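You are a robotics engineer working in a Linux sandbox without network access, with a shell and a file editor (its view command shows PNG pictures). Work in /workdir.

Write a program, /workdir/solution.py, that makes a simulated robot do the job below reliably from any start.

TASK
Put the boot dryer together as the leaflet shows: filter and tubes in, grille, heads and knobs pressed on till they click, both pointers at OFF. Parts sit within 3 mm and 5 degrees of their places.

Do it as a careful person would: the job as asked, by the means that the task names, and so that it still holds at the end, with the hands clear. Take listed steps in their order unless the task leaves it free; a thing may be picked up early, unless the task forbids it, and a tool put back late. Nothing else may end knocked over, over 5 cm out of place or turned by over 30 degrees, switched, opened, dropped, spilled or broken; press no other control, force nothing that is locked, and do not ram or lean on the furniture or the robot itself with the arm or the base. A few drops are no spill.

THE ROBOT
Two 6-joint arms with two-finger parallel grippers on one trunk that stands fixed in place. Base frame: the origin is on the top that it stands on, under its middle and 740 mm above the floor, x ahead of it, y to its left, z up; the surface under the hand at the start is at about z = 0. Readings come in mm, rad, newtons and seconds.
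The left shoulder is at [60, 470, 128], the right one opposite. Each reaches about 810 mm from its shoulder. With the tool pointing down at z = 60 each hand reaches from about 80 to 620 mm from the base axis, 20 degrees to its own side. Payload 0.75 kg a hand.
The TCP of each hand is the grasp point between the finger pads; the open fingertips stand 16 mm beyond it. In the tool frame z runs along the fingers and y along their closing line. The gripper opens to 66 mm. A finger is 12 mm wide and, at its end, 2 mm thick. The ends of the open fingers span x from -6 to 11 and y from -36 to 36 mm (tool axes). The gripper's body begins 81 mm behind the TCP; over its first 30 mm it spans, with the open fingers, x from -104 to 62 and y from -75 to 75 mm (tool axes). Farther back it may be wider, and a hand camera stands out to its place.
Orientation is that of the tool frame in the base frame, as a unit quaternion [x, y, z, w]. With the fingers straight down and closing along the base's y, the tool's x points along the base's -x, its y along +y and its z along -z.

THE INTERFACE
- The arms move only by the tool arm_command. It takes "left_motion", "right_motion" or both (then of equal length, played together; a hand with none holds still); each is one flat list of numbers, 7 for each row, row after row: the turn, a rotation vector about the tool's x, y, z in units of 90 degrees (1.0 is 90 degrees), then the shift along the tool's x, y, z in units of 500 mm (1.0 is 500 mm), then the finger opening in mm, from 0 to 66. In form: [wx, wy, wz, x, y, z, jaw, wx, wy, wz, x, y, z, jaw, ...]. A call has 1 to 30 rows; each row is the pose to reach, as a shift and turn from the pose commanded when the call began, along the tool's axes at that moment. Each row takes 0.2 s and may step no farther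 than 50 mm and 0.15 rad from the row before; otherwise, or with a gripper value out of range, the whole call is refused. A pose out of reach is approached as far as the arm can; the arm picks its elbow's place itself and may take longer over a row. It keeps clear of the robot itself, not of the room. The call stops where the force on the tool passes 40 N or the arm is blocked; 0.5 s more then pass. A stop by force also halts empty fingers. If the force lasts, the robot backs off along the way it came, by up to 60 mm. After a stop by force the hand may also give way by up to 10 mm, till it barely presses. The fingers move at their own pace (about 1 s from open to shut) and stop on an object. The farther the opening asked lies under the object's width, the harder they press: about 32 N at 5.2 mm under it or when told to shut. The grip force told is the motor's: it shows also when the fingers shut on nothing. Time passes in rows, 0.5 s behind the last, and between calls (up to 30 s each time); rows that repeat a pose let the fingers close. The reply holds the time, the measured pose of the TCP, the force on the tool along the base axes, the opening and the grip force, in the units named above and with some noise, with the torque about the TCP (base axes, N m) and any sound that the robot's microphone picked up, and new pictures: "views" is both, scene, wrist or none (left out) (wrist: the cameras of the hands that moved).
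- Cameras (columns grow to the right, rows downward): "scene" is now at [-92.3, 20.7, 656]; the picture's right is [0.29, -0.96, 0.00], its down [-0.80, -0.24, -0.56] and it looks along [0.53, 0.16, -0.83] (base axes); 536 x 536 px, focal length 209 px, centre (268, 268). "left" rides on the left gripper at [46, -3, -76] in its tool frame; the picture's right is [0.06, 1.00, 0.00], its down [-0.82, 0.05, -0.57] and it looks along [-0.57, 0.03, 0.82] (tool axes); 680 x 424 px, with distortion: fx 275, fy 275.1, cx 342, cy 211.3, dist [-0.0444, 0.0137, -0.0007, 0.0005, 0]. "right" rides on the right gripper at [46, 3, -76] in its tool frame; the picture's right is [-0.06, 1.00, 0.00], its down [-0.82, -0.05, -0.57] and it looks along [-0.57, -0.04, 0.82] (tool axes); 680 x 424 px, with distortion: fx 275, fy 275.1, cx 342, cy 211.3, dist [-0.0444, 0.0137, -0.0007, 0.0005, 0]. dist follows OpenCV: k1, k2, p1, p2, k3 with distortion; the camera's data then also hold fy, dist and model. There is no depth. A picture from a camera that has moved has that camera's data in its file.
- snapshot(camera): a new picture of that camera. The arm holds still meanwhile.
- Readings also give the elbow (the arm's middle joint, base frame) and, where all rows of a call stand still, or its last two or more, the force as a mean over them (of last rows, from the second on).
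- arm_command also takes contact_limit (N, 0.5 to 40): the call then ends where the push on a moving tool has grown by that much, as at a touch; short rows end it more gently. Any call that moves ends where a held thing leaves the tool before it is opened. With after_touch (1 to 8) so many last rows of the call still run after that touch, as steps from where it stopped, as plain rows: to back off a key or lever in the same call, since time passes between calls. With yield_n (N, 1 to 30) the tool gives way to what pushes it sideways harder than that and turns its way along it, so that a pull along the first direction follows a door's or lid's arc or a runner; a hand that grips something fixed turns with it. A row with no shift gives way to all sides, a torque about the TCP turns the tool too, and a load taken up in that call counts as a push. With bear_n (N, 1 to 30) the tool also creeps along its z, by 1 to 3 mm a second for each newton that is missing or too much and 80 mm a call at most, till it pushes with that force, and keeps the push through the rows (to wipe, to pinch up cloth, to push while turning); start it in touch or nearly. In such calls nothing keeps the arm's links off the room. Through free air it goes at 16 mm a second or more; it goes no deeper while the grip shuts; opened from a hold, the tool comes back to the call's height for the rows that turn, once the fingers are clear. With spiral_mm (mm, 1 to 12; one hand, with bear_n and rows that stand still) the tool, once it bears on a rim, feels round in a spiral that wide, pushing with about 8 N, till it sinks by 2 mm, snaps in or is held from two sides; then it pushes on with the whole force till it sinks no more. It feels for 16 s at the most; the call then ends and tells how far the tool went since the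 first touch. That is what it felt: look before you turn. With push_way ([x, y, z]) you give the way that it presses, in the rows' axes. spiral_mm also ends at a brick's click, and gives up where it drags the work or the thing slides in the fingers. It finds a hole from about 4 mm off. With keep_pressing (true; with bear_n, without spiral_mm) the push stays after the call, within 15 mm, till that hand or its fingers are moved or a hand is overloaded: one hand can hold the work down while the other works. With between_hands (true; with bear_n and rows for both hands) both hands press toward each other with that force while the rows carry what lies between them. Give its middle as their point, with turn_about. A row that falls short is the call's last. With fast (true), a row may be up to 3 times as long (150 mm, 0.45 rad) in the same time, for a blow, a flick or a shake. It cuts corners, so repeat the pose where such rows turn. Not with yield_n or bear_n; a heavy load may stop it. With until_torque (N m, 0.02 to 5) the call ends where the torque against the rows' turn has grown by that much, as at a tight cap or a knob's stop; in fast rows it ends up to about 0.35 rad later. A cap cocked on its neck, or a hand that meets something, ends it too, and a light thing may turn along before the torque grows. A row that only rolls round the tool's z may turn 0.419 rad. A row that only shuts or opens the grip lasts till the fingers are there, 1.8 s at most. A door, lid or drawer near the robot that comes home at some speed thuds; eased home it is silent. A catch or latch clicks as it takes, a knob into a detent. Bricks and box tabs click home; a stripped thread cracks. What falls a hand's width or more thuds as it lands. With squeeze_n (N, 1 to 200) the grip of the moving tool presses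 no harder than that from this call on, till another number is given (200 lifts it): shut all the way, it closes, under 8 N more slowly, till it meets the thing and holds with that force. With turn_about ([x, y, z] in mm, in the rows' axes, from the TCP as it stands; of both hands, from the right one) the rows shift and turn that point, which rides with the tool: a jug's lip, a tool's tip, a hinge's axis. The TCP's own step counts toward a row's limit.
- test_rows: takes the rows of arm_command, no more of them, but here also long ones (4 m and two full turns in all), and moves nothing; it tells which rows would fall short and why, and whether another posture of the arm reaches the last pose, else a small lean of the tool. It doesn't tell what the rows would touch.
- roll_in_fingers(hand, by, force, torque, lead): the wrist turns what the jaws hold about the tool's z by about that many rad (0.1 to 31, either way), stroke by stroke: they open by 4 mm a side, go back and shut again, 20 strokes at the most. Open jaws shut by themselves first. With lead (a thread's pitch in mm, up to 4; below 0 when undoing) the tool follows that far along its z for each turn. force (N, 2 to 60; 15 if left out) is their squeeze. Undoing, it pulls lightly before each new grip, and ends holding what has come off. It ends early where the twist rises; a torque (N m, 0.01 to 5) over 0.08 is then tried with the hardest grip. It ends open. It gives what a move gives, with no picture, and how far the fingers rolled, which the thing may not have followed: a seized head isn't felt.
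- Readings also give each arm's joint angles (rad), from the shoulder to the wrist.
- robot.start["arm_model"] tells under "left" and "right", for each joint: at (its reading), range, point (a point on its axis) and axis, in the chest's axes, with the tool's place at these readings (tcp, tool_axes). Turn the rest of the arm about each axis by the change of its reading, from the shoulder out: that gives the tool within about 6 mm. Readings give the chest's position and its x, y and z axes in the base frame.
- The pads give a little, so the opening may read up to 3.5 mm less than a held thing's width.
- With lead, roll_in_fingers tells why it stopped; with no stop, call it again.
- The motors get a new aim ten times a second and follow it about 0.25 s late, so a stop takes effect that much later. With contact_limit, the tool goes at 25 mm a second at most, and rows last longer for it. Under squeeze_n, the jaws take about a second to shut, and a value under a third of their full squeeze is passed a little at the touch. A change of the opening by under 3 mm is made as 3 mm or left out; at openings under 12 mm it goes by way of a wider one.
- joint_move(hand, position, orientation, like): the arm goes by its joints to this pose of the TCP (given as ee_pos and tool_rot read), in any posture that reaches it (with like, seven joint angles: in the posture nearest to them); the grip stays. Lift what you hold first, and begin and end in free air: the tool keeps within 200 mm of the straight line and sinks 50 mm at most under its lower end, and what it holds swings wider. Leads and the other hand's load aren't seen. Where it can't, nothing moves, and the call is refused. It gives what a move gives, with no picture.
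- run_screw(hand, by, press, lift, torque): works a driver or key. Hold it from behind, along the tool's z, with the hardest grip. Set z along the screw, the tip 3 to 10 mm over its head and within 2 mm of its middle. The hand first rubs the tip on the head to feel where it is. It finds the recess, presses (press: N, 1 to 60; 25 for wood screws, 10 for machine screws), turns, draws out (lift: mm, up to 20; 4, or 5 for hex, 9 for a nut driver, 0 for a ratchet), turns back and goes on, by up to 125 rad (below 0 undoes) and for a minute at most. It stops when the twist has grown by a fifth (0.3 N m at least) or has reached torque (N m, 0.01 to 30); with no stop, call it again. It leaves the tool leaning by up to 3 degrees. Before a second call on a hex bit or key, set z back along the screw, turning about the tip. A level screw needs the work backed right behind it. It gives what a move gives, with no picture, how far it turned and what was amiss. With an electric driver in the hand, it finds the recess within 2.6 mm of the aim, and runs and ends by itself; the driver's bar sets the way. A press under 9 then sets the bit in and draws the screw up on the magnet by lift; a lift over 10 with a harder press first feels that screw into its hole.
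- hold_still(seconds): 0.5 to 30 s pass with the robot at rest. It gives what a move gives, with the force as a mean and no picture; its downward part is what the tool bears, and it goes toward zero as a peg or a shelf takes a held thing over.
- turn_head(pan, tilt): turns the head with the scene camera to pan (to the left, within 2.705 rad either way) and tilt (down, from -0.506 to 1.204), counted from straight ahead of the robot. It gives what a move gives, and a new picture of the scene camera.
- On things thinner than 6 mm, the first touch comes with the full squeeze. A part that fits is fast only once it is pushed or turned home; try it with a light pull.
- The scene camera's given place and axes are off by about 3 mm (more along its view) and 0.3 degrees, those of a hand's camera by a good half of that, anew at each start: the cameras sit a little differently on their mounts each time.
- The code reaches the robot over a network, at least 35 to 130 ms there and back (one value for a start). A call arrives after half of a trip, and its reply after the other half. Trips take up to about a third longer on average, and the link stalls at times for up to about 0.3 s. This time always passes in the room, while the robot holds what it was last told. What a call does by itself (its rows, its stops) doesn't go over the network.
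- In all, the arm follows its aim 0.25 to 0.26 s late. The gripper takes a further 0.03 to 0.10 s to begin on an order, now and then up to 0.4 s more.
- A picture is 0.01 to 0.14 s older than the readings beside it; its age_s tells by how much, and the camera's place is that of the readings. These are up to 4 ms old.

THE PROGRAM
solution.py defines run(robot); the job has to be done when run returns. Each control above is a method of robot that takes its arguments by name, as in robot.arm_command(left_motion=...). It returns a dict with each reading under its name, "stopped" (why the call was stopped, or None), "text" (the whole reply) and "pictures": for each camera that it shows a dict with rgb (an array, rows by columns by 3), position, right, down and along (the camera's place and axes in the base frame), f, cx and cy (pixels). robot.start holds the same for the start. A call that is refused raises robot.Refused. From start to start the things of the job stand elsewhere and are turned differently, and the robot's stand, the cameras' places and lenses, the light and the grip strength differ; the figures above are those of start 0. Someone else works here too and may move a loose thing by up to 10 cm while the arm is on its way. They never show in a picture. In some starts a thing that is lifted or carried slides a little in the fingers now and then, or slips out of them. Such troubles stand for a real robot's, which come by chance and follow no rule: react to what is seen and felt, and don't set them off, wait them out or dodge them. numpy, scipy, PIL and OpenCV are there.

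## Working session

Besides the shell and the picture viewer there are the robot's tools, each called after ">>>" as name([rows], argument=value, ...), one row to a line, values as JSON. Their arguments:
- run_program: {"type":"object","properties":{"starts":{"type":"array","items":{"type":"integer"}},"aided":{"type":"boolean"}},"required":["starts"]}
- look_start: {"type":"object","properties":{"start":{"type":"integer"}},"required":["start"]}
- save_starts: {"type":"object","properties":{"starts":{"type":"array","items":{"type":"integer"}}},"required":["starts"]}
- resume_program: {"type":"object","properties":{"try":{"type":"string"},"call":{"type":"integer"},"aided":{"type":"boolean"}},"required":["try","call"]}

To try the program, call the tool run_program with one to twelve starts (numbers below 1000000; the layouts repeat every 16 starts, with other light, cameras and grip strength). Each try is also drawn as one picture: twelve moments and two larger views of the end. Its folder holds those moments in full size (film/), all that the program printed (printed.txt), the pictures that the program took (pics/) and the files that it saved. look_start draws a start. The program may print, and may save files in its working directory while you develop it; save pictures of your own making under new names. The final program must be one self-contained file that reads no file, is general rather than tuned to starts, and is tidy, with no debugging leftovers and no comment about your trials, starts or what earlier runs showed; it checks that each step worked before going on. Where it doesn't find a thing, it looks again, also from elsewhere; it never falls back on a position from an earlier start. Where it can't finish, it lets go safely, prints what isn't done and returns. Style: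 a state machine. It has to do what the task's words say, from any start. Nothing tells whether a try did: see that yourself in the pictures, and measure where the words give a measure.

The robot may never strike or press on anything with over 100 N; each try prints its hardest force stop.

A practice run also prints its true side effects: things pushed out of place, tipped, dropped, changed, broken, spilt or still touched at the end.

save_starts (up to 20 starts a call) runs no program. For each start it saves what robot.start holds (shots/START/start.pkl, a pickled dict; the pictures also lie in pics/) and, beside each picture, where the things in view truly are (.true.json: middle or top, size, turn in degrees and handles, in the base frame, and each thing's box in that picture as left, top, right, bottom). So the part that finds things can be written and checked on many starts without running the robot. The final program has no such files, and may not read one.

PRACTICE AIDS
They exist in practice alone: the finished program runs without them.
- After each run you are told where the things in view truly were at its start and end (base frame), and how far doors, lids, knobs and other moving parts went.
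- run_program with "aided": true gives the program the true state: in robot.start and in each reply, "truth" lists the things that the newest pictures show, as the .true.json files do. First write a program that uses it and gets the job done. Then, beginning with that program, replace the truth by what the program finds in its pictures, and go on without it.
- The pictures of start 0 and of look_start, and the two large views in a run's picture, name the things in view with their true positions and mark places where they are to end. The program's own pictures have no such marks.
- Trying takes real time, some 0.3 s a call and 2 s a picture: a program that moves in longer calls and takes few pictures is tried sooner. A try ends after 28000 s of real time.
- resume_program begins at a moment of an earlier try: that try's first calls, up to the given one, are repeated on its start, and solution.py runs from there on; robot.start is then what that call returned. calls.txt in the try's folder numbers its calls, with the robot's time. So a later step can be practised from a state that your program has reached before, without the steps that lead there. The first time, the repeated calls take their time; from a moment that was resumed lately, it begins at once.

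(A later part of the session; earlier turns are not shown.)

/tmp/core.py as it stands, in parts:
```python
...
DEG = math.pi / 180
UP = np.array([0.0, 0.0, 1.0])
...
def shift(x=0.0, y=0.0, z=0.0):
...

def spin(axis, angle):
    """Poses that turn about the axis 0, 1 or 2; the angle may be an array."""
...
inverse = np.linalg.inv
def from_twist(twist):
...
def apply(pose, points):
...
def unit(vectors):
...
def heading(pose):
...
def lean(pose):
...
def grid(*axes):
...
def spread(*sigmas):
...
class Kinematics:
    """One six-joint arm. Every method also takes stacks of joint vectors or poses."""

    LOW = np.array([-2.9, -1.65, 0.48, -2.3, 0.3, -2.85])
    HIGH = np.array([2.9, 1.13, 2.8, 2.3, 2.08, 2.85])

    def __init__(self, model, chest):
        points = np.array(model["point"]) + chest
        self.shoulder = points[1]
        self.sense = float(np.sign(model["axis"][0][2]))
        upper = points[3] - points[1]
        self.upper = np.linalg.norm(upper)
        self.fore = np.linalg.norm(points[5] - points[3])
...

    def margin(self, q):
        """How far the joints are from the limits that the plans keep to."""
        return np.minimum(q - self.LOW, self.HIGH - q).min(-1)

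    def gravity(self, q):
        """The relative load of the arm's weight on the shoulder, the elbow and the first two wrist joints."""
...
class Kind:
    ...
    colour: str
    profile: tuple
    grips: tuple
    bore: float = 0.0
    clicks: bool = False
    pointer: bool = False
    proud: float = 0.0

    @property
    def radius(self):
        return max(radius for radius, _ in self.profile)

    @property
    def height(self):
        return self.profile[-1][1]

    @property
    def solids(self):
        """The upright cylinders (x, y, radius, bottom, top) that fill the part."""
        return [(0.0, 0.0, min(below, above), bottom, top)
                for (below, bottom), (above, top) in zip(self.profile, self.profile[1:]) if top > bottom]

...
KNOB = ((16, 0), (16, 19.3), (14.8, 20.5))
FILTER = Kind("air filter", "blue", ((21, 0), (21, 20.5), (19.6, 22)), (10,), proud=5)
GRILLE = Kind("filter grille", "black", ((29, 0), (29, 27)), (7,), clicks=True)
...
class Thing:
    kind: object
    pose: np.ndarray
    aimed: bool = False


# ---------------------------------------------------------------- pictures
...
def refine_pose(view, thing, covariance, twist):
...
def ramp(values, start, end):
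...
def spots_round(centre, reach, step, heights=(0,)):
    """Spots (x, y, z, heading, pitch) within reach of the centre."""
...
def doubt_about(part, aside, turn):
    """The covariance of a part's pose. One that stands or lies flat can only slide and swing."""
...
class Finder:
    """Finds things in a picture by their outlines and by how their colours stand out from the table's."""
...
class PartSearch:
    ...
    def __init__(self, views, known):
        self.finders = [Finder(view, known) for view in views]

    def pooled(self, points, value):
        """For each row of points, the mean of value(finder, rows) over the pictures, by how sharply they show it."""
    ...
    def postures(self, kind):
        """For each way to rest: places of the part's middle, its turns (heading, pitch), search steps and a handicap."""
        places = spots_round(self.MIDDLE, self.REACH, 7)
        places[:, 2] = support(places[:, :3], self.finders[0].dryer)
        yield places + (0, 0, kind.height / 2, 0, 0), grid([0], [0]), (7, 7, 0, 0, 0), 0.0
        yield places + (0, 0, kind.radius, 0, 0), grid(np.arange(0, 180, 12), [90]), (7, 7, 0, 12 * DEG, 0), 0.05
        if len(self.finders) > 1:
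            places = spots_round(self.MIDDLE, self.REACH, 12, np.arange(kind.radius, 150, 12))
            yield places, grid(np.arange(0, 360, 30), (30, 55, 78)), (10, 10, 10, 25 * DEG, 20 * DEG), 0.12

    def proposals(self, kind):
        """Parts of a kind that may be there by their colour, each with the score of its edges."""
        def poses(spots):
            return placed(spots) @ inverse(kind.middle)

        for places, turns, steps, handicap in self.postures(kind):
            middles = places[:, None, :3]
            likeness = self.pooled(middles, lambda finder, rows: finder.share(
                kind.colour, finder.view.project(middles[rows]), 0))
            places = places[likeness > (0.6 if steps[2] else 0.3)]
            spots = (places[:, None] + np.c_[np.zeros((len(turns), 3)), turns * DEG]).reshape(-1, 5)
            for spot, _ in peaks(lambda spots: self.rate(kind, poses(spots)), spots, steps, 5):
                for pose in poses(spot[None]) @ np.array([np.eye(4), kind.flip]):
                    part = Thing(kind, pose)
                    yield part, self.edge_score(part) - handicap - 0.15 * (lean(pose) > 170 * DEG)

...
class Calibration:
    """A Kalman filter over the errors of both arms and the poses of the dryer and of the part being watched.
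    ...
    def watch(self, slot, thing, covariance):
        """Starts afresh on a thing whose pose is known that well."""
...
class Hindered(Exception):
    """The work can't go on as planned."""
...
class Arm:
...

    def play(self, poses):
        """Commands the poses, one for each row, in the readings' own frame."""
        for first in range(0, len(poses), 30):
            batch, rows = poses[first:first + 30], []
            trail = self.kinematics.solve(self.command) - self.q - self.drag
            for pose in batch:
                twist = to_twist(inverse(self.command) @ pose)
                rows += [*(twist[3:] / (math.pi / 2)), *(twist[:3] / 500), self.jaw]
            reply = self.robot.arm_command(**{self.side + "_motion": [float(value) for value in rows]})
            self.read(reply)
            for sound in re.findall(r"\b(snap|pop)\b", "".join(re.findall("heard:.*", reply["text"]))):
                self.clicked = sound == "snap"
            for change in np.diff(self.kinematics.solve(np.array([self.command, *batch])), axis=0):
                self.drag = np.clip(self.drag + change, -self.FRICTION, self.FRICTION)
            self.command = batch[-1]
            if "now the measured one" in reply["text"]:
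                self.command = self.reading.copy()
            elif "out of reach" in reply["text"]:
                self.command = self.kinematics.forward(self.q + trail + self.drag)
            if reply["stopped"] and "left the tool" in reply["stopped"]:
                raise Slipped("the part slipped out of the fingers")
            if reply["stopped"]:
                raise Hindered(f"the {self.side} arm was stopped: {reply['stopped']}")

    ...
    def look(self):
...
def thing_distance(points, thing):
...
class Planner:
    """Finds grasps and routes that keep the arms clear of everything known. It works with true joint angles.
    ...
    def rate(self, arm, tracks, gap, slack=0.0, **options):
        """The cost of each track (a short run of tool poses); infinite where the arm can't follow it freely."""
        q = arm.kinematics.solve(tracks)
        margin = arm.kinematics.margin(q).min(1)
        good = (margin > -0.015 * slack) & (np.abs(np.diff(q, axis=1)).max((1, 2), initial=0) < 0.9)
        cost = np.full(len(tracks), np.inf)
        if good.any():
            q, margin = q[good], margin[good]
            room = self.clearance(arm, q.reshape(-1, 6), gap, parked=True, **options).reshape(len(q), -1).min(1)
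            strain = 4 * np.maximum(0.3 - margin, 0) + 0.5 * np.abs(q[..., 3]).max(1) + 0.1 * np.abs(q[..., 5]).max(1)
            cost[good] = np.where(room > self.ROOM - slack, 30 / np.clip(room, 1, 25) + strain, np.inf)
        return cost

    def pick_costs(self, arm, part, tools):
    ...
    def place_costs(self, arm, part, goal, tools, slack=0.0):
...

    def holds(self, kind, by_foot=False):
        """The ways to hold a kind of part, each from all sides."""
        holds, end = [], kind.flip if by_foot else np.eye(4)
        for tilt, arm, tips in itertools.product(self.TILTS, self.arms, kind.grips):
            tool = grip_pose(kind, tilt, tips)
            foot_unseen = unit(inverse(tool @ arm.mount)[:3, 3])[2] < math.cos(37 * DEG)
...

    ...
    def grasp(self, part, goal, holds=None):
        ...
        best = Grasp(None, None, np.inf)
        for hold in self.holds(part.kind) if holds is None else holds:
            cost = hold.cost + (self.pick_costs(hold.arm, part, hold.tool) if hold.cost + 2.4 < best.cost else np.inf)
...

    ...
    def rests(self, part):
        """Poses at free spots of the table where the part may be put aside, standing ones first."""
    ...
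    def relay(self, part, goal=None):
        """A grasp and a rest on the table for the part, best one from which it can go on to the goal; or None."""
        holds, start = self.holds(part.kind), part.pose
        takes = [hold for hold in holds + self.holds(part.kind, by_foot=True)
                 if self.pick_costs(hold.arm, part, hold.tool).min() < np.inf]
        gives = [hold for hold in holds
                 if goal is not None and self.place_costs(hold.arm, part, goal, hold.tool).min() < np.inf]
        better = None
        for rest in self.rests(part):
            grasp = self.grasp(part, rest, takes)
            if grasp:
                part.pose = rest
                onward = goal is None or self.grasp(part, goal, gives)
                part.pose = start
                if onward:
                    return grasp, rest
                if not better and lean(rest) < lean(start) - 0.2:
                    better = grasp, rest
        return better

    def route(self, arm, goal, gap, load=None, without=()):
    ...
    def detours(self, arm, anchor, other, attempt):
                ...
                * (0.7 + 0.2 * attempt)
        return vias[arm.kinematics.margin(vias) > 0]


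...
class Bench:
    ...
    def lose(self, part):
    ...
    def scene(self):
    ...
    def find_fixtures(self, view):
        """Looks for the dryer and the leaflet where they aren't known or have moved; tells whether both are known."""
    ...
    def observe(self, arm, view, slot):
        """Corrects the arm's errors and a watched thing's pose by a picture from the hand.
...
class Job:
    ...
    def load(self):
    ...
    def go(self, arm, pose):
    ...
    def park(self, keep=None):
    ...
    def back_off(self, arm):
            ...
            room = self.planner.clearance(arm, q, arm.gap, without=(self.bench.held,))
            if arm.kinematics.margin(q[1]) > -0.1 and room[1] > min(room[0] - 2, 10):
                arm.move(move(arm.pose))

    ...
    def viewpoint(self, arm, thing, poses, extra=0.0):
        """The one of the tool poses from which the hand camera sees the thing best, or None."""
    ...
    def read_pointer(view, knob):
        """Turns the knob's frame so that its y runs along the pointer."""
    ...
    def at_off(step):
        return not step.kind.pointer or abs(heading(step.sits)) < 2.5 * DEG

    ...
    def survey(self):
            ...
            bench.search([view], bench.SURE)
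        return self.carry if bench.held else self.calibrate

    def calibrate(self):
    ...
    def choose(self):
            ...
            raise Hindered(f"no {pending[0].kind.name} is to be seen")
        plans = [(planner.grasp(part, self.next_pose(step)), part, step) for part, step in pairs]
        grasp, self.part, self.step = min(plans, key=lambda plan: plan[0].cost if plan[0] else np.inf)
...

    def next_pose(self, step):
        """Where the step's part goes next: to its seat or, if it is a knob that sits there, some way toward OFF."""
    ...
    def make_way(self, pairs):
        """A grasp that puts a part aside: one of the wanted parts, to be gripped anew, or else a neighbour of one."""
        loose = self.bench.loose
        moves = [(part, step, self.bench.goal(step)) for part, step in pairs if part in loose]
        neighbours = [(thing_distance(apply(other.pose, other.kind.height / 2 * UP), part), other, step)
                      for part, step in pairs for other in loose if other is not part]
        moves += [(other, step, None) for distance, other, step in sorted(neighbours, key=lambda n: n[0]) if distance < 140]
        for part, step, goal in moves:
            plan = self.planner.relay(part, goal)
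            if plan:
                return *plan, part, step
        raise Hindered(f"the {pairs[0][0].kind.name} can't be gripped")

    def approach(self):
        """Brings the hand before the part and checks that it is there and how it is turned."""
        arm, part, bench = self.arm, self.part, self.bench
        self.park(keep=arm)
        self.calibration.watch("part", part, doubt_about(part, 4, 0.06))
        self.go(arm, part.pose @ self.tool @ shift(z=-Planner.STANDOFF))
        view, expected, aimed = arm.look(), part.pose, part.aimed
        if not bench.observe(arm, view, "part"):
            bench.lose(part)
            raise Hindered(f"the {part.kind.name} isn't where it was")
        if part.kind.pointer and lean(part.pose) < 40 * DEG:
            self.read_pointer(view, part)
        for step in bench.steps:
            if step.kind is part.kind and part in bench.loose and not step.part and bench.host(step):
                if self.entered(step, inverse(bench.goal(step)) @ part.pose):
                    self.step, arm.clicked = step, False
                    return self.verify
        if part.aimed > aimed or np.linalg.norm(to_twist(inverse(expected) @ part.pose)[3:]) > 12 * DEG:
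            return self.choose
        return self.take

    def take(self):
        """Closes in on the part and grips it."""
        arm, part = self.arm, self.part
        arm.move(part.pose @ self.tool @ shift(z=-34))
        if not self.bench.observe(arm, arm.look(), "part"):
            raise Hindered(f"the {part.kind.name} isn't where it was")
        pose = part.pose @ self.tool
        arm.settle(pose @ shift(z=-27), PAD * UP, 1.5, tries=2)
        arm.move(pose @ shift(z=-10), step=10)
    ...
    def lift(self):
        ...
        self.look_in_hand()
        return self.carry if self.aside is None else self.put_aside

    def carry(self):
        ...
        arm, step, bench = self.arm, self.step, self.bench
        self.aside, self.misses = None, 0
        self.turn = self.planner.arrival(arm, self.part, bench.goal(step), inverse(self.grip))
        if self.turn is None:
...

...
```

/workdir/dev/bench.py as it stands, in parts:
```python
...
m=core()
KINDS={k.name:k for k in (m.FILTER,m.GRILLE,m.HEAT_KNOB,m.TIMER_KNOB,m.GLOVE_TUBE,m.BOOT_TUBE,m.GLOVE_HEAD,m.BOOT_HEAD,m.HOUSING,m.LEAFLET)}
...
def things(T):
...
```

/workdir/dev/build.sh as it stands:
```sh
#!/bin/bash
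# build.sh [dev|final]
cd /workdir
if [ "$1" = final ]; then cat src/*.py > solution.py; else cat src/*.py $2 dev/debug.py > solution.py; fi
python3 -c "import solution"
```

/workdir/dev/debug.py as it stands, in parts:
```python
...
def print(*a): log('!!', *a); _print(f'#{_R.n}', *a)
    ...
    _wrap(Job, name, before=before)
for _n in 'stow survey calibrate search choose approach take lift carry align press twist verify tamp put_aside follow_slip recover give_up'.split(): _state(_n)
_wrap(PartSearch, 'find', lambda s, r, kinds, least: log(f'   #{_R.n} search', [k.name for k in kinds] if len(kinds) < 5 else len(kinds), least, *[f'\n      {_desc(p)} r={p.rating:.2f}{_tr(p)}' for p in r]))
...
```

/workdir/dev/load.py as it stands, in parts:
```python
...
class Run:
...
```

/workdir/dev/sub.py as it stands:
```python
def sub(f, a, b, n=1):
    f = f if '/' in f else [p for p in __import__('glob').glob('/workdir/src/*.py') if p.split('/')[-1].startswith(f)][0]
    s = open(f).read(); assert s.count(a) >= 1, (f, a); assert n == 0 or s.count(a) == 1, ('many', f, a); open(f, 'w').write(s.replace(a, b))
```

```bash
cd /workdir; cat > /tmp/p3.py <<'E'
import sys; sys.path.insert(0, 'dev')
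from sub import sub
sub('b', '''    The grips are heights for the fingertips. A part that sinks deeper than they can follow is let go proud of its seat.
    """''', '''    The marks are further circles (radius, z) that tell its ends apart. The grips are heights for the fingertips.
    A part that sinks deeper than they can follow is let go proud of its seat.
    """''')
sub('b', '''    grips: tuple
    bore: float = 0.0
''', '''    grips: tuple
    marks: tuple = ()
    bore: float = 0.0
''')
sub('b', '''(29, 27)), (7,), clicks=True)''', '''(29, 27)), (7,),
              ((26.6, 0), (22.2, 27), (18.2, 27), (15.3, 27)), clicks=True)''')
sub('b', '''"red", KNOB, (5,), clicks''', '''"red", KNOB, (5,), ((4.8, 0),), clicks''')
sub('b', '''"white", KNOB, (5,), clicks''', '''"white", KNOB, (5,), ((4.8, 0),), clicks''')
sub('b', '''(21, 46)), (14,), clicks''', '''(21, 46)), (14,), ((13.2, 0),), clicks''')
sub('b', '''(27, 50)), (16,), clicks''', '''(27, 50)), (16,), ((17.7, 0),), clicks''')
sub('b', '''def circle(x, y, radius, z, count=64):''', '''class Marked:
    """A kind of part with its marks among its edges."""

    def __init__(self, kind):
        self.kind, self.solids = kind, kind.solids

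    def edges(self, eye):
        return np.vstack([self.kind.edges(eye)] + [circle(0, 0, *mark) for mark in self.kind.marks])


def circle(x, y, radius, z, count=64):''')
sub('c', '''def pointer_angle(view, knob):''', '''def right_way_round(view, part):
    """By how many edge samples the picture speaks for the part's ends being as they are thought, and not swapped."""
    view = copy.copy(view)
    view.blockers = [thing for thing in view.blockers if thing is not part]
    fits = [refine_pose(view, Thing(Marked(part.kind), pose), spread(1, 1, 1, 0.01, 0.01, 0.001), np.zeros(6))
            for pose in (part.pose, part.pose @ part.kind.flip)]
    return np.subtract(*[(fit.matched - 0.5) * fit.count if fit else 0.0 for fit in fits])


def pointer_angle(view, knob):''')
E
python3 /tmp/p3.py; cat > dev/fliptest.py <<'E'
import sys; sys.path.insert(0,'/workdir/dev')
from load import *
from bench import KINDS, m
import collections
V = collections.defaultdict(list)
for name in ('017_start0', '017_start9'):
    r = Run(name)
    for n, kind, label, end, el, pose, vp, ok in pickle.load(open(r.dir + '/shots.pkl', 'rb')):
        if ok: print(kind, label, end, round(el), round(m.right_way_round(r.view(m, n, vp), m.Thing(KINDS[kind], pose))), end=' | ')
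print()
for d in sorted(sum([glob.glob(f'/workdir/runs/{a}*') for a in sys.argv[1:]], [])):
    r = Run(os.path.basename(d)); S = pickle.load(open(d + '/states.pkl', 'rb'))
    for n, kind, pose, cov, vp, bl, f in r.fits:
        state = [x[1] for x in S if x[0] < n][-1]
        if state == 'approach' and f and f['matched'] > 0.5 and kind != 'dryer base':
            v = r.view(m, n, vp); v.blockers = [m.Thing(KINDS[k], p) for k, p in bl]; P = pose @ m.from_twist(f['twist'])
            x = m.right_way_round(v, m.Thing(KINDS[kind], P)); V[kind, m.lean(P) > 0.7].append(round(x))
            if x < -5: print(os.path.basename(d), n, kind, round(m.lean(P) / m.DEG), round(x))
for k in sorted(V): print(k, len(V[k]), np.percentile(V[k], [0, 10, 50, 100]))
E
python3 dev/fliptest.py 012 013 014 015
```

```text
filter grille standing top 64 118 | filter grille lying top 33 111 | filter grille lying foot 25 42 | filter grille inverted foot 64 78 | heat knob standing top 57 55 | heat knob lying top 30 38 | heat knob lying foot 30 27 | timer knob standing top 57 37 | timer knob lying top 30 38 | timer knob lying foot 28 30 | glove head standing top 34 32 | glove head standing top 51 29 | glove head lying top 32 31 | glove head lying foot 27 23 | glove head inverted foot 34 22 | glove head inverted foot 61 18 | boot head standing top 32 32 | boot head standing top 50 32 | filter grille standing top 64 116 | filter grille lying top 33 96 | filter grille lying foot 25 52 | heat knob standing top 57 46 | 
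014_start24 22 air filter 0 -9
015_start29 67 air filter 90 -22
015_start29 92 air filter 90 -13
('air filter', False) 113 [-9.  8. 16. 28.]
('air filter', True) 3 [-22.  -20.2 -13.    9. ]
('boot head', False) 16 [-5.  25.5 31.  35. ]
('boot tube', False) 21 [ 70. 100. 125. 154.]
('boot tube', True) 2 [45.  47.1 55.5 66. ]
('filter grille', False) 19 [ 95.  108.6 119.  124. ]
('filter grille', True) 2 [0. 0. 0. 0.]
('glove head', False) 43 [27. 30. 32. 34.]
('glove tube', False) 29 [108.  124.4 147.  167. ]
('glove tube', True) 4 [ 60.   68.4  96.  122. ]
('heat knob', False) 46 [16.  39.5 49.  58. ]
('timer knob', False) 41 [24. 32. 38. 74.]
('timer knob', True) 1 [29. 29. 29. 29.]
```

```bash
cd /workdir; cat > /tmp/p4.py <<'E'
import sys; sys.path.insert(0, 'dev')
from sub import sub
sub('b', '''((21, 0), (21, 20.5), (19.6, 22)), (10,), proud=5)''', '''((19.6, 0), (21, 1.5), (21, 20.5), (19.6, 22)), (10,), steepest=45, proud=5)''')
sub('b', '''(15.3, 27)), clicks=True)''', '''(15.3, 27)), steepest=45, clicks=True)''')
sub('b', '''((4.8, 0),), clicks''', '''((4.8, 0),), steepest=45, clicks''', 0)
sub('b', '''    bore: float = 0.0
''', '''    bore: float = 0.0
    steepest: float = 90.0
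''')
sub('b', '''    The marks are further circles (radius, z) that tell its ends apart. The grips are heights for the fingertips.
    A part that sinks deeper than they can follow is let go proud of its seat.
''', '''    The marks are further circles (radius, z) that tell its ends apart. The grips are heights for the fingertips.
    A part that sinks deeper than they can follow is let go proud of its seat. Steepest is the most, in degrees,
    that the hand may lean to put it in.
''')
sub('b', '''    aimed: bool = False
''', '''    aimed: bool = False
    inspected: bool = False
''')
# --- search
sub('d', '''            places = spots_round(self.MIDDLE, self.REACH, 12, np.arange(kind.radius, 150, 12))
            yield''', '''            places = spots_round(self.MIDDLE, self.REACH, 12, np.arange(kind.radius, 150, 12))
            room = self.room(places[:, :3])
            places = places[(room > kind.radius / 3) & (room < math.hypot(kind.radius, kind.height / 2) + 4)]
            yield''')
sub('d', '''        self.finders = [Finder(view, known) for view in views]

''', '''        self.finders, self.known = [Finder(view, known) for view in views], known

    def room(self, points):
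        return np.min([thing_distance(points, thing) for thing in self.known], 0)

    def unlikely(self, part):
        """A handicap for a part that is on its head, reaches into something, or leans without a thing to lean on."""
        skin = apply(part.pose, np.vstack([circle(0, 0, part.kind.radius, z, 24)[:, :3]
                                           for z in np.linspace(0, part.kind.height, 3 + int(part.kind.height // 8))]))
        room, leans = self.room(skin).min(), abs(math.sin(2 * lean(part.pose))) > 0.1
        return (0.15 * ramp(lean(part.pose), 100 * DEG, 150 * DEG) + 0.5 * ramp(skin[:, 2].min(), -4, -12)
                + leans * 0.5 * (ramp(room, 5, 15) + ramp(room, -9, -18)))

''')
sub('d', '''handicap - 0.15 * (lean(pose) > 170 * DEG)''', '''handicap - self.unlikely(part)''')
# --- arm
sub('e', '''    def play(self, poses):''', '''    def margin(self, q):
        """How far true joint angles are from the limits that the plans keep to."""
        return self.kinematics.margin(q - self.calibration.state[Calibration.SLOTS[self.side]][:6])

    def play(self, poses):''')
sub('a', '''2.3, 2.08, 2.85])''', '''2.3, 2.1, 2.85])''')
sub('a', '''        """How far the joints are from the limits that the plans keep to."""
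''', '')
sub('f', 'margin = arm.kinematics.margin(q).min(1)', 'margin = arm.margin(q).min(1)')
sub('f', 'arm.kinematics.margin(vias)', 'arm.margin(vias)')
sub('h', 'arm.kinematics.margin(q[1]) > -0.1', 'arm.margin(q[1]) > -0.06')
# --- planner
sub('f', '''    def holds(self, kind, by_foot=False):
        """The ways to hold a kind of part, each from all sides."""
        holds, end = [], kind.flip if by_foot else np.eye(4)
        for tilt, arm, tips in itertools.product(self.TILTS, self.arms, kind.grips):
''', '''    def holds(self, kind, steepest=90.0, by_foot=False):
        """The ways to hold a kind of part, each from all sides."""
        holds, end = [], kind.flip if by_foot else np.eye(4)
        for tilt, arm, tips in itertools.product(self.TILTS[np.abs(self.TILTS) <= steepest * DEG], self.arms, kind.grips):
''')
sub('f', '''        for hold in self.holds(part.kind) if holds is None else holds:''', '''        for hold in self.holds(part.kind, part.kind.steepest) if holds is None else holds:''')
sub('f', '''        """A grasp and a rest on the table for the part, best one from which it can go on to the goal; or None."""
        holds, start = self.holds(part.kind), part.pose
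        takes = [hold for hold in holds + self.holds(part.kind, by_foot=True)
                 if self.pick_costs(hold.arm, part, hold.tool).min() < np.inf]
        gives = [hold for hold in holds
                 if goal is not None and self.place_costs(hold.arm, part, goal, hold.tool).min() < np.inf]
        better = None
        for rest in self.rests(part):
            grasp = self.grasp(part, rest, takes)
            if grasp:
                part.pose = rest
                onward = goal is None or self.grasp(part, goal, gives)
                part.pose = start
                if onward:
                    return grasp, rest
                if not better and lean(rest) < lean(start) - 0.2:
                    better = grasp, rest
        return better
''', '''        """A grasp and a rest on the table from which the part can go on to the goal or be stood up; or None."""
        kind, start = part.kind, part.pose
        takes = [hold for hold in self.holds(kind) + self.holds(kind, by_foot=True)
                 if self.pick_costs(hold.arm, part, hold.tool).min() < np.inf]
        gives = [hold for hold in self.holds(kind, kind.steepest)
                 if goal is not None and self.place_costs(hold.arm, part, goal, hold.tool).min() < np.inf]
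        for rest in self.rests(part):
            grasp = self.grasp(part, rest, takes)
            if grasp:
                part.pose = rest
                onward = goal is None or self.grasp(part, goal, gives) or (
                    lean(rest) > 1 and not kind.bore and self.grasp(part, shift(*rest[:2, 3]), self.holds(kind)))
                part.pose = start
                if onward:
                    return grasp, rest
        return None

    def blocked_by(self, part, goal, others):
        """Whether the part could be taken if the others weren't there."""
        everything = list(self.things)
        self.things[:] = [thing for thing in everything if thing not in others]
        free = self.grasp(part, goal) or self.relay(part, goal)
        self.things[:] = everything
        return bool(free)
''')
# --- job
sub('h', '''        return self.carry if bench.held else self.calibrate
''', '''        return self.deliver if bench.held else self.calibrate
''')
sub('h', '''        return self.carry if self.aside is None else self.put_aside
''', '''        return self.deliver
''')
sub('h', '''    @property
    def host_slot(self):''', '''    @property
    def deliver(self):
        return self.carry if self.aside is None else self.put_aside

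    @property
    def host_slot(self):''')
sub('h', '''        self.aside, self.misses = None, 0
''', '''        self.misses = 0
''')
sub('h', '''        return not step.kind.pointer or abs(heading(step.sits)) < 2.5 * DEG''', '''        return not step.kind.pointer or (step.part.aimed and abs(heading(step.sits)) < 2.5 * DEG)''')
sub('h', '''        plans = [(planner.grasp''', '''        for part, _ in pairs:
            if part.kind.marks and lean(part.pose) > 40 * DEG and not part.inspected:
                self.part = part
                return self.inspect
        plans = [(planner.grasp''')
sub('h', '''        loose = self.bench.loose
        moves = [(part, step, self.bench.goal(step)) for part, step in pairs if part in loose]
        neighbours = [(thing_distance(apply(other.pose, other.kind.height / 2 * UP), part), other, step)
                      for part, step in pairs for other in loose if other is not part]
        moves += [(other, step, None) for distance, other, step in sorted(neighbours, key=lambda n: n[0]) if distance < 140]
        for part, step, goal in moves:
            plan = self.planner.relay(part, goal)
            if plan:
                return *plan, part, step
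        raise Hindered(f"the {pairs[0][0].kind.name} can't be gripped")

''', '''        loose = self.bench.loose
        for part, step in pairs:
            plan = part in loose and self.planner.relay(part, self.bench.goal(step))
            if plan:
                return *plan, part, step
        for part, step in pairs:
            distances = {other: thing_distance(apply(other.pose, other.kind.height / 2 * UP), part) for other in loose}
            near = [other for other in sorted(loose, key=distances.get) if other is not part and distances[other] < 170]
            for others in [[other] for other in near] + [near]:
                if self.planner.blocked_by(part, self.next_pose(step), others):
                    for other in others:
                        plan = self.planner.relay(other)
                        if plan:
                            return *plan, other, step
        raise Hindered(f"the {pairs[0][0].kind.name} can't be gripped")

    def inspect(self):
        """Looks at an end of a part that has fallen over, to tell its top from its foot."""
        part = self.part
        part.inspected, middle = True, (part.pose @ part.kind.middle)[:3, 3]
        poses = np.array([shift(*middle) @ spin(2, bearing * DEG) @ shift(x, 0, z) @ spin(1, math.pi - tilt * DEG)
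                          for bearing, tilt, x, z in grid(range(0, 360, 20), (15, 30, 45), (0, 35), (55, 90, 130))])
        for arm in sorted(self.arms, key=lambda arm: np.linalg.norm(arm.kinematics.shoulder - middle)):
            end_on = np.abs(unit((poses @ arm.mount)[:, :3, 3] - middle) @ part.pose[:3, 2])
            pose = self.viewpoint(arm, part, poses[end_on > 0.5], 4 * (1 - end_on[end_on > 0.5]))
            if pose is not None:
                self.look_at_part(arm, pose, margin=0)
                break
        return self.choose

    def look_at_part(self, arm, pose, margin):
        """Brings a hand to the pose and finds how the part lies: its place, its ends and its pointer."""
        part, bench = self.part, self.bench
        self.park(keep=arm)
        self.calibration.watch("part", part, doubt_about(part, 4, 0.06))
        self.go(arm, pose)
        view = arm.look()
        if not bench.observe(arm, view, "part"):
            bench.lose(part)
            raise Hindered(f"the {part.kind.name} isn't where it was")
        if right_way_round(view, part) < -margin:
            part.pose, part.aimed = part.pose @ part.kind.flip, False
            self.calibration.watch("part", part, doubt_about(part, 2, 0.03))
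        if part.kind.pointer and lean(part.pose) < 40 * DEG:
            self.read_pointer(view, part)

''')
sub('h', '''        self.park(keep=arm)
        self.calibration.watch("part", part, doubt_about(part, 4, 0.06))
        self.go(arm, part.pose @ self.tool @ shift(z=-Planner.STANDOFF))
        view, expected, aimed = arm.look(), part.pose, part.aimed
        if not bench.observe(arm, view, "part"):
            bench.lose(part)
            raise Hindered(f"the {part.kind.name} isn't where it was")
        if part.kind.pointer and lean(part.pose) < 40 * DEG:
            self.read_pointer(view, part)
        for step in bench.steps:
''', '''        expected, aimed, dryer = part.pose, part.aimed, bench.dryer.pose[:3, 3]
        self.look_at_part(arm, part.pose @ self.tool @ shift(z=-Planner.STANDOFF), margin=15)
        if part is self.step.part:
            self.step.sits = spin(2, heading(inverse(bench.goal(self.step)) @ part.pose))
        bench.find_fixtures(bench.scene())
        if np.linalg.norm(bench.dryer.pose[:3, 3] - dryer) > 10:
            raise Hindered("the dryer has been moved")
        for step in bench.steps:
''')
E
python3 /tmp/p4.py; sed -i "s/choose approach take/choose inspect approach take/" dev/debug.py; dev/build.sh final; cp solution.py /tmp/core.py; cd dev; timeout 550 python3 plantest.py; cat firsttest.py | head -30
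```

```text
 0 n=14 l10/6 l20/6 l20/7 r10/7 l10/3 l44/4 l20/4 l55/7 l10/4 r10/4 l37/4 l65/8 t=6
 1 n=14 l10/6 l10/6 l10/7 l10/7 l10/3 l20/3 l10/3 l20/3 r10/4 l10/4 l20/4 l20/4 t=4
 2 n=14 l10/6 l10/6 l20/7 l20/7 l20/3 l44/4 l20/3 l50/7 l10/4 r20/4 l30/4 l57/7 t=5
 3 n=14 l10/6 l10/6 l10/7 r10/7 l20/3 l37/4 l20/3 l40/7 l20/4 r20/4 l30/4 l50/6 t=5
 4 n=14 l10/6 r20/6 l30/7 r10/7 l10/3 l50/4 l20/3 l55/8 l10/4 r20/4 l37/4 r44/5 t=5
 5 n=14 l20/6 r20/6 r30/8 l30/15t60 l10/3 l44/4 l10/3 l40/7 l10/4 r10/4 l20/3 r44/5 t=5
 6 n=14 l20/6 l20/5 l10/7 r10/7 l10/3 l44/4 l20/3 l50/7 l20/4 r20/4 l30/4 l57/7 t=5
 7 n=14 l10/6 l10/6 l20/7 l10/7 l10/3 l20/3 l10/3 l10/3 l10/4 r30/4 l10/3 l20/4 t=4
 8 n=14 l10/6 l10/6 l10/7 r10/7 l20/3 [relay glove tube l90 [105. -60.]L] r90/9 l10/3 l90/13 r20/4 l37/5 l10/4 l30/4 t=6
 9 n=14 l10/6 l20/5 l10/7 r20/7 l10/3 l44/4 l20/3 l50/7 l10/4 r10/4 r37/4 l37/4 t=6
10 n=14 l10/6 l10/6 l10/7 r10/7 l10/3 l30/3 l10/3 l20/3 l10/4 r20/4 l10/3 l30/4 t=4
11 n=14 l10/6 l10/6 l30/8 r10/7 l10/3 l37/4 l20/3 l44/7 l10/4 r20/4 l37/4 r50/5 t=6
12 n=14 l10/6 l20/6 l20/7 r20/7 l10/3 l37/7 l10/3 l20/4 l10/4 r20/4 l20/4 l37/6 t=5
13 n=14 l10/6 r20/5 r25/10 r10/7 l10/3 l44/8 l20/3 l55/7 l10/4 r10/4 l37/4 [relay boot head l10 [280. 300.]] l65/8 t=6
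14 n=14 l10/6 l10/6 l10/7 r20/7 l10/3 l30/3 l10/3 l20/3 l10/4 r30/4 l20/4 l30/4 t=5
15 n=14 l20/7 l10/6 l10/7 r10/7 l10/3 l44/5 l20/3 l55/7 r10/4 l10/4 l30/4 r50/5 t=6
import sys, time; sys.path.insert(0,'/workdir/dev')
from showtest import *
from multiprocessing import Pool
def one(name):
    R = Run(name); n = next(i for i, l in enumerate(R.log) if l[0] == 'snapshot'); t0 = time.time()
    r, arms, cal = arms_at(R, n); b = m.Bench(r, arms, cal); v = b.mask_robot(R.view(m, n))
    if not b.find_fixtures(v): return name + ' no fixtures'
    t1 = time.time(); b.search([v], b.SURE); T = R.log[n][2]['truth']; line = ''
    for p in sorted(b.loose, key=lambda p: p.kind.name):
        c = (p.pose @ p.kind.middle)[:3, 3]; o = min((o for o in T if o['name'] == p.kind.name), key=lambda o: np.linalg.norm(o['centre'] - c), default=None)
        e = np.linalg.norm(o['centre'] - c) if o else -1
        line += f" {p.kind.name[0]}{p.kind.name.split()[1][0]}{p.rating*100:.0f}" + (f'!{e:.0f}/{m.lean(p.pose)/m.DEG:.0f}' if e > 15 or e < 0 or abs(o['tilt'] - m.lean(p.pose) / m.DEG) > 20 else '')
    return f'{name}{line} missing {[k.name for k in b.missing]} t={t1-t0:.0f},{time.time()-t1:.0f}'
if __name__ == '__main__':
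    cv2.setNumThreads(1)
    with Pool(2) as p:
        for l in p.imap(one, [os.path.basename(d) for a in sys.argv[1:] for d in sorted(glob.glob(f'/workdir/runs/{a}*'))]): print(l, flush=True)
```

```bash
cd /workdir; dev/build.sh dev
```

```text
(no output)
```

>>> run_program(starts=[32,33,34,35,36,37,38,39], aided=true)

```text
start 32: the program ran to its end; ended at 973 s after 620 calls; force stops 0; side effects: none; picture: runs/018_start32/film.png
truly, at the start (base frame, mm): dryer base middle [438.0, 13.0, 44.0], turned -92.0 degrees; air filter middle [209.0, 228.0, 11.0], turned 125.0 degrees; boot tube middle [352.0, 393.0, 83.0], turned 51.0 degrees; boot tube middle [412.0, 269.0, 83.0], turned 98.0 degrees; glove tube middle [326.0, 319.0, 55.0], turned -92.0 degrees; glove tube middle [293.0, 238.0, 55.0], turned -90.0 degrees; filter grille middle [257.0, -7.0, 14.0], turned -120.0 degrees; heat knob middle [304.0, -85.0, 11.0], turned 12.0 degrees; timer knob middle [272.0, -186.0, 11.0], turned -135.0 degrees; boot head middle [211.0, 138.0, 25.0], turned -123.0 degrees; boot head middle [271.0, 396.0, 25.0], turned 120.0 degrees; glove head middle [86.0, -184.0, 23.0], turned 52.0 degrees; glove head middle [125.0, -52.0, 23.0], turned 101.0 degrees; leaflet middle [655.0, 50.0, 133.0], turned -92.0 degrees
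truly, at the end (base frame, mm): dryer base middle [438.0, 13.0, 44.0], turned -92.0 degrees; air filter middle [402.0, 15.0, 77.0], turned 8.0 degrees; boot tube middle [485.0, 71.0, 149.0], turned 17.0 degrees; boot tube middle [481.0, -49.0, 149.0], turned -176.0 degrees; glove tube middle [438.0, -111.0, 121.0], turned 164.0 degrees; glove tube middle [448.0, 137.0, 121.0], turned -37.0 degrees; filter grille middle [402.0, 14.0, 80.0], turned -141.0 degrees; heat knob middle [395.0, 83.0, 77.0], turned -94.0 degrees; timer knob middle [389.0, -53.0, 77.0], turned -92.0 degrees; boot head middle [486.0, 71.0, 241.0], turned 132.0 degrees; boot head middle [480.0, -49.0, 240.0], turned -142.0 degrees; glove head middle [438.0, -111.0, 183.0], turned 45.0 degrees; glove head middle [448.0, 137.0, 183.0], turned 146.0 degrees
#498 approach: the boot head isn't where it was
#620 The boot dryer is put together.
calls 620 cpu 72

start 33: the program ran to its end; ended at 741 s after 526 calls; force stops 0; side effects: none; picture: runs/018_start33/film.png
truly, at the start (base frame, mm): dryer base middle [260.0, 55.0, 44.0], turned -135.0 degrees; air filter middle [266.0, 369.0, 11.0], turned -117.0 degrees; boot tube middle [366.0, 536.0, 83.0], turned 61.0 degrees; boot tube middle [461.0, 244.0, 83.0], turned 43.0 degrees; glove tube middle [417.0, 341.0, 55.0], turned 66.0 degrees; glove tube middle [365.0, 308.0, 55.0], turned -159.0 degrees; filter grille middle [114.0, 152.0, 14.0], turned -44.0 degrees; heat knob middle [-31.0, 212.0, 11.0], turned -61.0 degrees; timer knob middle [-78.0, 147.0, 11.0], turned -2.0 degrees; boot head middle [185.0, 308.0, 25.0], turned -52.0 degrees; boot head middle [246.0, 496.0, 25.0], turned -4.0 degrees; glove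 head middle [-59.0, -147.0, 23.0], turned 107.0 degrees; glove head middle [51.0, 252.0, 23.0], turned 26.0 degrees; leaflet middle [531.0, -461.0, 133.0], turned 45.0 degrees
truly, at the end (base frame, mm): dryer base middle [260.0, 55.0, 44.0], turned -135.0 degrees; air filter middle [235.0, 81.0, 77.0], turned -84.0 degrees; boot tube middle [334.0, 66.0, 149.0], turned -2.0 degrees; boot tube middle [250.0, -19.0, 149.0], turned 4.0 degrees; glove tube middle [352.0, 139.0, 121.0], turned 38.0 degrees; glove tube middle [176.0, -36.0, 121.0], turned 126.0 degrees; filter grille middle [235.0, 81.0, 80.0], turned -23.0 degrees; heat knob middle [276.0, 136.0, 77.0], turned -136.0 degrees; timer knob middle [180.0, 40.0, 77.0], turned -136.0 degrees; boot head middle [250.0, -19.0, 241.0], turned -175.0 degrees; boot head middle [334.0, 66.0, 240.0], turned 174.0 degrees; glove head middle [176.0, -36.0, 183.0], turned 54.0 degrees; glove head middle [352.0, 139.0, 183.0], turned -37.0 degrees; leaflet middle [531.0, -461.0, 133.0], turned 45.0 degrees
#526 The boot dryer is put together.
calls 526 cpu 60

start 34: the program ran to its end; ended at 824 s after 581 calls; force stops 0; side effects: none; picture: runs/018_start34/film.png
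truly, at the start (base frame, mm): dryer base middle [441.0, 57.0, 44.0], turned -86.0 degrees; air filter middle [182.0, 279.0, 11.0], turned 13.0 degrees; boot tube middle [374.0, 430.0, 83.0], turned -67.0 degrees; boot tube middle [498.0, 292.0, 83.0], turned -99.0 degrees; glove tube middle [363.0, 337.0, 55.0], turned -31.0 degrees; glove tube middle [412.0, 275.0, 55.0], turned -64.0 degrees; filter grille middle [123.0, 61.0, 14.0], turned 107.0 degrees; heat knob middle [287.0, -127.0, 11.0], turned 146.0 degrees; timer knob middle [143.0, -41.0, 11.0], turned 176.0 degrees; boot head middle [287.0, 102.0, 25.0], turned -26.0 degrees; boot head middle [249.0, 402.0, 25.0], turned 57.0 degrees; glove head middle [261.0, -199.0, 23.0], turned 70.0 degrees; glove head middle [246.0, 25.0, 23.0], turned 88.0 degrees; leaflet middle [670.0, 43.0, 133.0], turned -89.0 degrees
truly, at the end (base frame, mm): dryer base middle [441.0, 57.0, 44.0], turned -86.0 degrees; boot tube middle [490.0, 0.0, 149.0], turned 17.0 degrees; boot tube middle [482.0, 120.0, 149.0], turned -114.0 degrees; glove tube middle [454.0, -66.0, 121.0], turned -123.0 degrees; glove tube middle [437.0, 181.0, 121.0], turned -66.0 degrees; filter grille middle [405.0, 55.0, 80.0], turned 142.0 degrees; heat knob middle [390.0, 122.0, 77.0], turned -86.0 degrees; timer knob middle [400.0, -14.0, 77.0], turned -87.0 degrees; boot head middle [482.0, 120.0, 241.0], turned -112.0 degrees; boot head middle [490.0, 0.0, 240.0], turned -28.0 degrees; glove head middle [455.0, -67.0, 183.0], turned 104.0 degrees; glove head middle [437.0, 181.0, 183.0], turned 148.0 degrees
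#581 The boot dryer is put together.
calls 581 cpu 64

start 35: the program ran to its end; ended at 644 s after 354 calls; force stops 0; side effects: none; picture: runs/018_start35/film.png
truly, at the start (base frame, mm): dryer base middle [409.0, 42.0, 44.0], turned -90.0 degrees; air filter middle [273.0, 184.0, 11.0], turned 108.0 degrees; boot tube middle [197.0, 471.0, 83.0], turned -168.0 degrees; boot tube middle [403.0, 245.0, 83.0], turned -102.0 degrees; glove tube middle [293.0, 434.0, 55.0], turned 82.0 degrees; glove tube middle [366.0, 322.0, 55.0], turned -41.0 degrees; filter grille middle [257.0, 58.0, 14.0], turned 30.0 degrees; heat knob middle [254.0, -43.0, 11.0], turned -75.0 degrees; timer knob middle [202.0, -159.0, 11.0], turned -122.0 degrees; boot head middle [155.0, 211.0, 25.0], turned -72.0 degrees; boot head middle [254.0, 303.0, 25.0], turned -47.0 degrees; glove head middle [172.0, -240.0, 23.0], turned -52.0 degrees; glove head middle [160.0, 13.0, 23.0], turned -77.0 degrees; leaflet middle [641.0, 123.0, 133.0], turned -96.0 degrees
truly, at the end (base frame, mm): dryer base middle [407.0, 41.0, 44.0], turned -90.0 degrees; air filter middle [371.0, 40.0, 78.0], turned 92.0 degrees; boot tube middle [197.0, 471.0, 83.0], turned -168.0 degrees; boot tube middle [403.0, 245.0, 83.0], turned -102.0 degrees; glove tube middle [395.0, -31.0, 81.0], turned 153.0 degrees; glove tube middle [411.0, 165.0, 121.0], turned -99.0 degrees; filter grille middle [371.0, 40.0, 80.0], turned 25.0 degrees; heat knob middle [361.0, 108.0, 77.0], turned -89.0 degrees; timer knob middle [362.0, -28.0, 77.0], turned -88.0 degrees; boot head middle [155.0, 211.0, 25.0], turned -72.0 degrees; boot head middle [254.0, 303.0, 25.0], turned -47.0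 degrees; glove head middle [172.0, -240.0, 23.0], turned -52.0 degrees; glove head middle [160.0, 13.0, 23.0], turned -77.0 degrees
#311 verify: the glove tube doesn't sit in its place
#348 choose: the glove tube can't be gripped
#349 choose: the glove tube can't be gripped
#350 choose: the glove tube can't be gripped
#351 choose: the glove tube can't be gripped
#352 choose: the glove tube can't be gripped
#353 choose: the glove tube can't be gripped
#354 choose: the glove tube can't be gripped
#354 Not done: glove tube, boot tube, boot tube, glove head, glove head, boot head, boot head
calls 354 cpu 85

start 36: the program ran to its end; ended at 1629 s after 914 calls; force stops 0; side effects: none; picture: runs/018_start36/film.png
truly, at the start (base frame, mm): dryer base middle [432.0, 11.0, 44.0], turned -84.0 degrees; air filter middle [133.0, 246.0, 11.0], turned 25.0 degrees; boot tube middle [294.0, 461.0, 83.0], turned 109.0 degrees; boot tube middle [522.0, 313.0, 83.0], turned 80.0 degrees; glove tube middle [364.0, 336.0, 55.0], turned 16.0 degrees; glove tube middle [287.0, 258.0, 55.0], turned -5.0 degrees; filter grille middle [180.0, 57.0, 14.0], turned -147.0 degrees; heat knob middle [230.0, -156.0, 11.0], turned -29.0 degrees; timer knob middle [230.0, -260.0, 11.0], turned 176.0 degrees; boot head middle [279.0, 168.0, 25.0], turned -91.0 degrees; boot head middle [217.0, 318.0, 25.0], turned 156.0 degrees; glove head middle [49.0, -157.0, 23.0], turned -119.0 degrees; glove head middle [227.0, -31.0, 23.0], turned 169.0 degrees; leaflet middle [658.0, -47.0, 133.0], turned -89.0 degrees
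truly, at the end (base frame, mm): dryer base middle [432.0, 11.0, 44.0], turned -84.0 degrees; boot tube middle [482.0, -45.0, 149.0], turned -179.0 degrees; boot tube middle [471.0, 75.0, 149.0], turned 55.0 degrees; glove tube middle [449.0, -112.0, 121.0], turned 86.0 degrees; glove tube middle [424.0, 135.0, 121.0], turned -6.0 degrees; filter grille middle [396.0, 7.0, 80.0], turned -159.0 degrees; heat knob middle [379.0, 74.0, 77.0], turned -85.0 degrees; timer knob middle [393.0, -62.0, 77.0], turned -85.0 degrees; boot head middle [482.0, -45.0, 240.0], turned -93.0 degrees; boot head middle [471.0, 75.0, 240.0], turned 49.0 degrees; glove head middle [449.0, -112.0, 183.0], turned 71.0 degrees; glove head middle [424.0, 135.0, 183.0], turned -156.0 degrees
#261 press: the heat knob doesn't go in
#314 press: the heat knob doesn't go in
#471 take: the timer knob isn't where it was
#914 The boot dryer is put together.
calls 914 cpu 161

start 37: the program ran to its end; ended at 1038 s after 759 calls; force stops 0; side effects: none; picture: runs/018_start37/film.png
truly, at the start (base frame, mm): dryer base middle [407.0, 2.0, 44.0], turned 92.0 degrees; air filter middle [194.0, 235.0, 11.0], turned -54.0 degrees; boot tube middle [217.0, 364.0, 83.0], turned 97.0 degrees; boot tube middle [406.0, 273.0, 83.0], turned 121.0 degrees; glove tube middle [259.0, 282.0, 55.0], turned 87.0 degrees; glove tube middle [223.0, 150.0, 55.0], turned 145.0 degrees; filter grille middle [241.0, 43.0, 14.0], turned 14.0 degrees; heat knob middle [167.0, -105.0, 11.0], turned -76.0 degrees; timer knob middle [234.0, -127.0, 11.0], turned -162.0 degrees; boot head middle [144.0, -26.0, 25.0], turned -56.0 degrees; boot head middle [101.0, 256.0, 25.0], turned -42.0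 degrees; glove head middle [116.0, -216.0, 23.0], turned 177.0 degrees; glove head middle [235.0, -66.0, 23.0], turned 10.0 degrees; leaflet middle [622.0, -57.0, 133.0], turned -88.0 degrees
truly, at the end (base frame, mm): dryer base middle [407.0, 2.0, 44.0], turned 92.0 degrees; boot tube middle [364.0, -60.0, 149.0], turned -140.0 degrees; boot tube middle [360.0, 61.0, 149.0], turned 94.0 degrees; glove tube middle [407.0, -122.0, 121.0], turned -35.0 degrees; glove tube middle [398.0, 126.0, 121.0], turned 152.0 degrees; filter grille middle [443.0, 3.0, 80.0], turned -39.0 degrees; heat knob middle [456.0, -64.0, 77.0], turned 94.0 degrees; boot head middle [360.0, 60.0, 240.0], turned -25.0 degrees; boot head middle [364.0, -60.0, 240.0], turned 74.0 degrees; glove head middle [407.0, -122.0, 183.0], turned -177.0 degrees; glove head middle [398.0, 126.0, 183.0], turned 5.0 degrees
#455 press: the boot tube doesn't go in
#517 press: the boot tube doesn't go in
#759 The boot dryer is put together.
calls 759 cpu 82

start 38: the program ran to its end; ended at 1160 s after 700 calls; force stops 0; side effects: none; picture: runs/018_start38/film.png
truly, at the start (base frame, mm): dryer base middle [431.0, 46.0, 44.0], turned -90.0 degrees; air filter middle [236.0, 188.0, 11.0], turned -54.0 degrees; boot tube middle [315.0, 479.0, 83.0], turned -80.0 degrees; boot tube middle [380.0, 303.0, 83.0], turned -79.0 degrees; glove tube middle [268.0, 329.0, 55.0], turned 137.0 degrees; glove tube middle [166.0, 188.0, 55.0], turned 46.0 degrees; filter grille middle [254.0, 37.0, 14.0], turned -111.0 degrees; heat knob middle [121.0, 26.0, 11.0], turned 163.0 degrees; timer knob middle [163.0, -108.0, 11.0], turned 40.0 degrees; boot head middle [129.0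, 108.0, 25.0], turned -120.0 degrees; boot head middle [157.0, 315.0, 25.0], turned -49.0 degrees; glove head middle [262.0, -178.0, 23.0], turned -118.0 degrees; glove head middle [276.0, -93.0, 23.0], turned -62.0 degrees; leaflet middle [641.0, 70.0, 133.0], turned -89.0 degrees
truly, at the end (base frame, mm): dryer base middle [431.0, 46.0, 44.0], turned -90.0 degrees; boot tube middle [476.0, 106.0, 149.0], turned -121.0 degrees; boot tube middle [475.0, -14.0, 149.0], turned 20.0 degrees; glove tube middle [435.0, -78.0, 121.0], turned 150.0 degrees; glove tube middle [436.0, 170.0, 121.0], turned 77.0 degrees; filter grille middle [395.0, 46.0, 80.0], turned -92.0 degrees; heat knob middle [385.0, 114.0, 77.0], turned -90.0 degrees; timer knob middle [384.0, -22.0, 77.0], turned -92.0 degrees; boot head middle [476.0, 106.0, 240.0], turned 41.0 degrees; boot head middle [475.0, -14.0, 240.0], turned 77.0 degrees; glove head middle [435.0, -78.0, 183.0], turned -175.0 degrees; glove head middle [436.0, 170.0, 183.0], turned -56.0 degrees
#173 approach: the timer knob isn't where it was
#302 carry: the part slipped out of the fingers
#343 lift: the fingers are empty
#700 The boot dryer is put together.
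calls 700 cpu 101

start 39: the program ran to its end; ended at 787 s after 544 calls; force stops 0; side effects: none; picture: runs/018_start39/film.png
truly, at the start (base frame, mm): dryer base middle [253.0, 66.0, 44.0], turned -128.0 degrees; air filter middle [294.0, 334.0, 11.0], turned 39.0 degrees; boot tube middle [543.0, 462.0, 83.0], turned 177.0 degrees; boot tube middle [422.0, 223.0, 83.0], turned -154.0 degrees; glove tube middle [357.0, 264.0, 55.0], turned 74.0 degrees; glove tube middle [363.0, 371.0, 55.0], turned 85.0 degrees; filter grille middle [130.0, 242.0, 14.0], turned -138.0 degrees; heat knob middle [32.0, 93.0, 11.0], turned -176.0 degrees; timer knob middle [-25.0, 202.0, 11.0], turned 143.0 degrees; boot head middle [189.0, 297.0, 25.0], turned -124.0 degrees; boot head middle [350.0, 492.0, 25.0], turned -144.0 degrees; glove head middle [-95.0, 146.0, 23.0], turned -128.0 degrees; glove head middle [52.0, 182.0, 23.0], turned -133.0 degrees; leaflet middle [531.0, -461.0, 133.0], turned 45.0 degrees
truly, at the end (base frame, mm): dryer base middle [253.0, 66.0, 44.0], turned -128.0 degrees; air filter middle [224.0, 89.0, 78.0], turned -29.0 degrees; boot tube middle [325.0, 86.0, 149.0], turned 121.0 degrees; boot tube middle [251.0, -8.0, 149.0], turned -126.0 degrees; glove tube middle [332.0, 161.0, 121.0], turned 67.0 degrees; glove tube middle [181.0, -35.0, 121.0], turned 43.0 degrees; filter grille middle [224.0, 88.0, 80.0], turned 155.0 degrees; heat knob middle [258.0, 148.0, 77.0], turned -125.0 degrees; timer knob middle [175.0, 41.0, 77.0], turned -126.0 degrees; boot head middle [251.0, -8.0, 240.0], turned -12.0 degrees; boot head middle [325.0, 86.0, 240.0], turned 161.0 degrees; glove head middle [181.0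, -35.0, 183.0], turned -75.0 degrees; glove head middle [332.0, 161.0, 183.0], turned -93.0 degrees; leaflet middle [531.0, -461.0, 133.0], turned 45.0 degrees
#544 The boot dryer is put together.
calls 544 cpu 60
```

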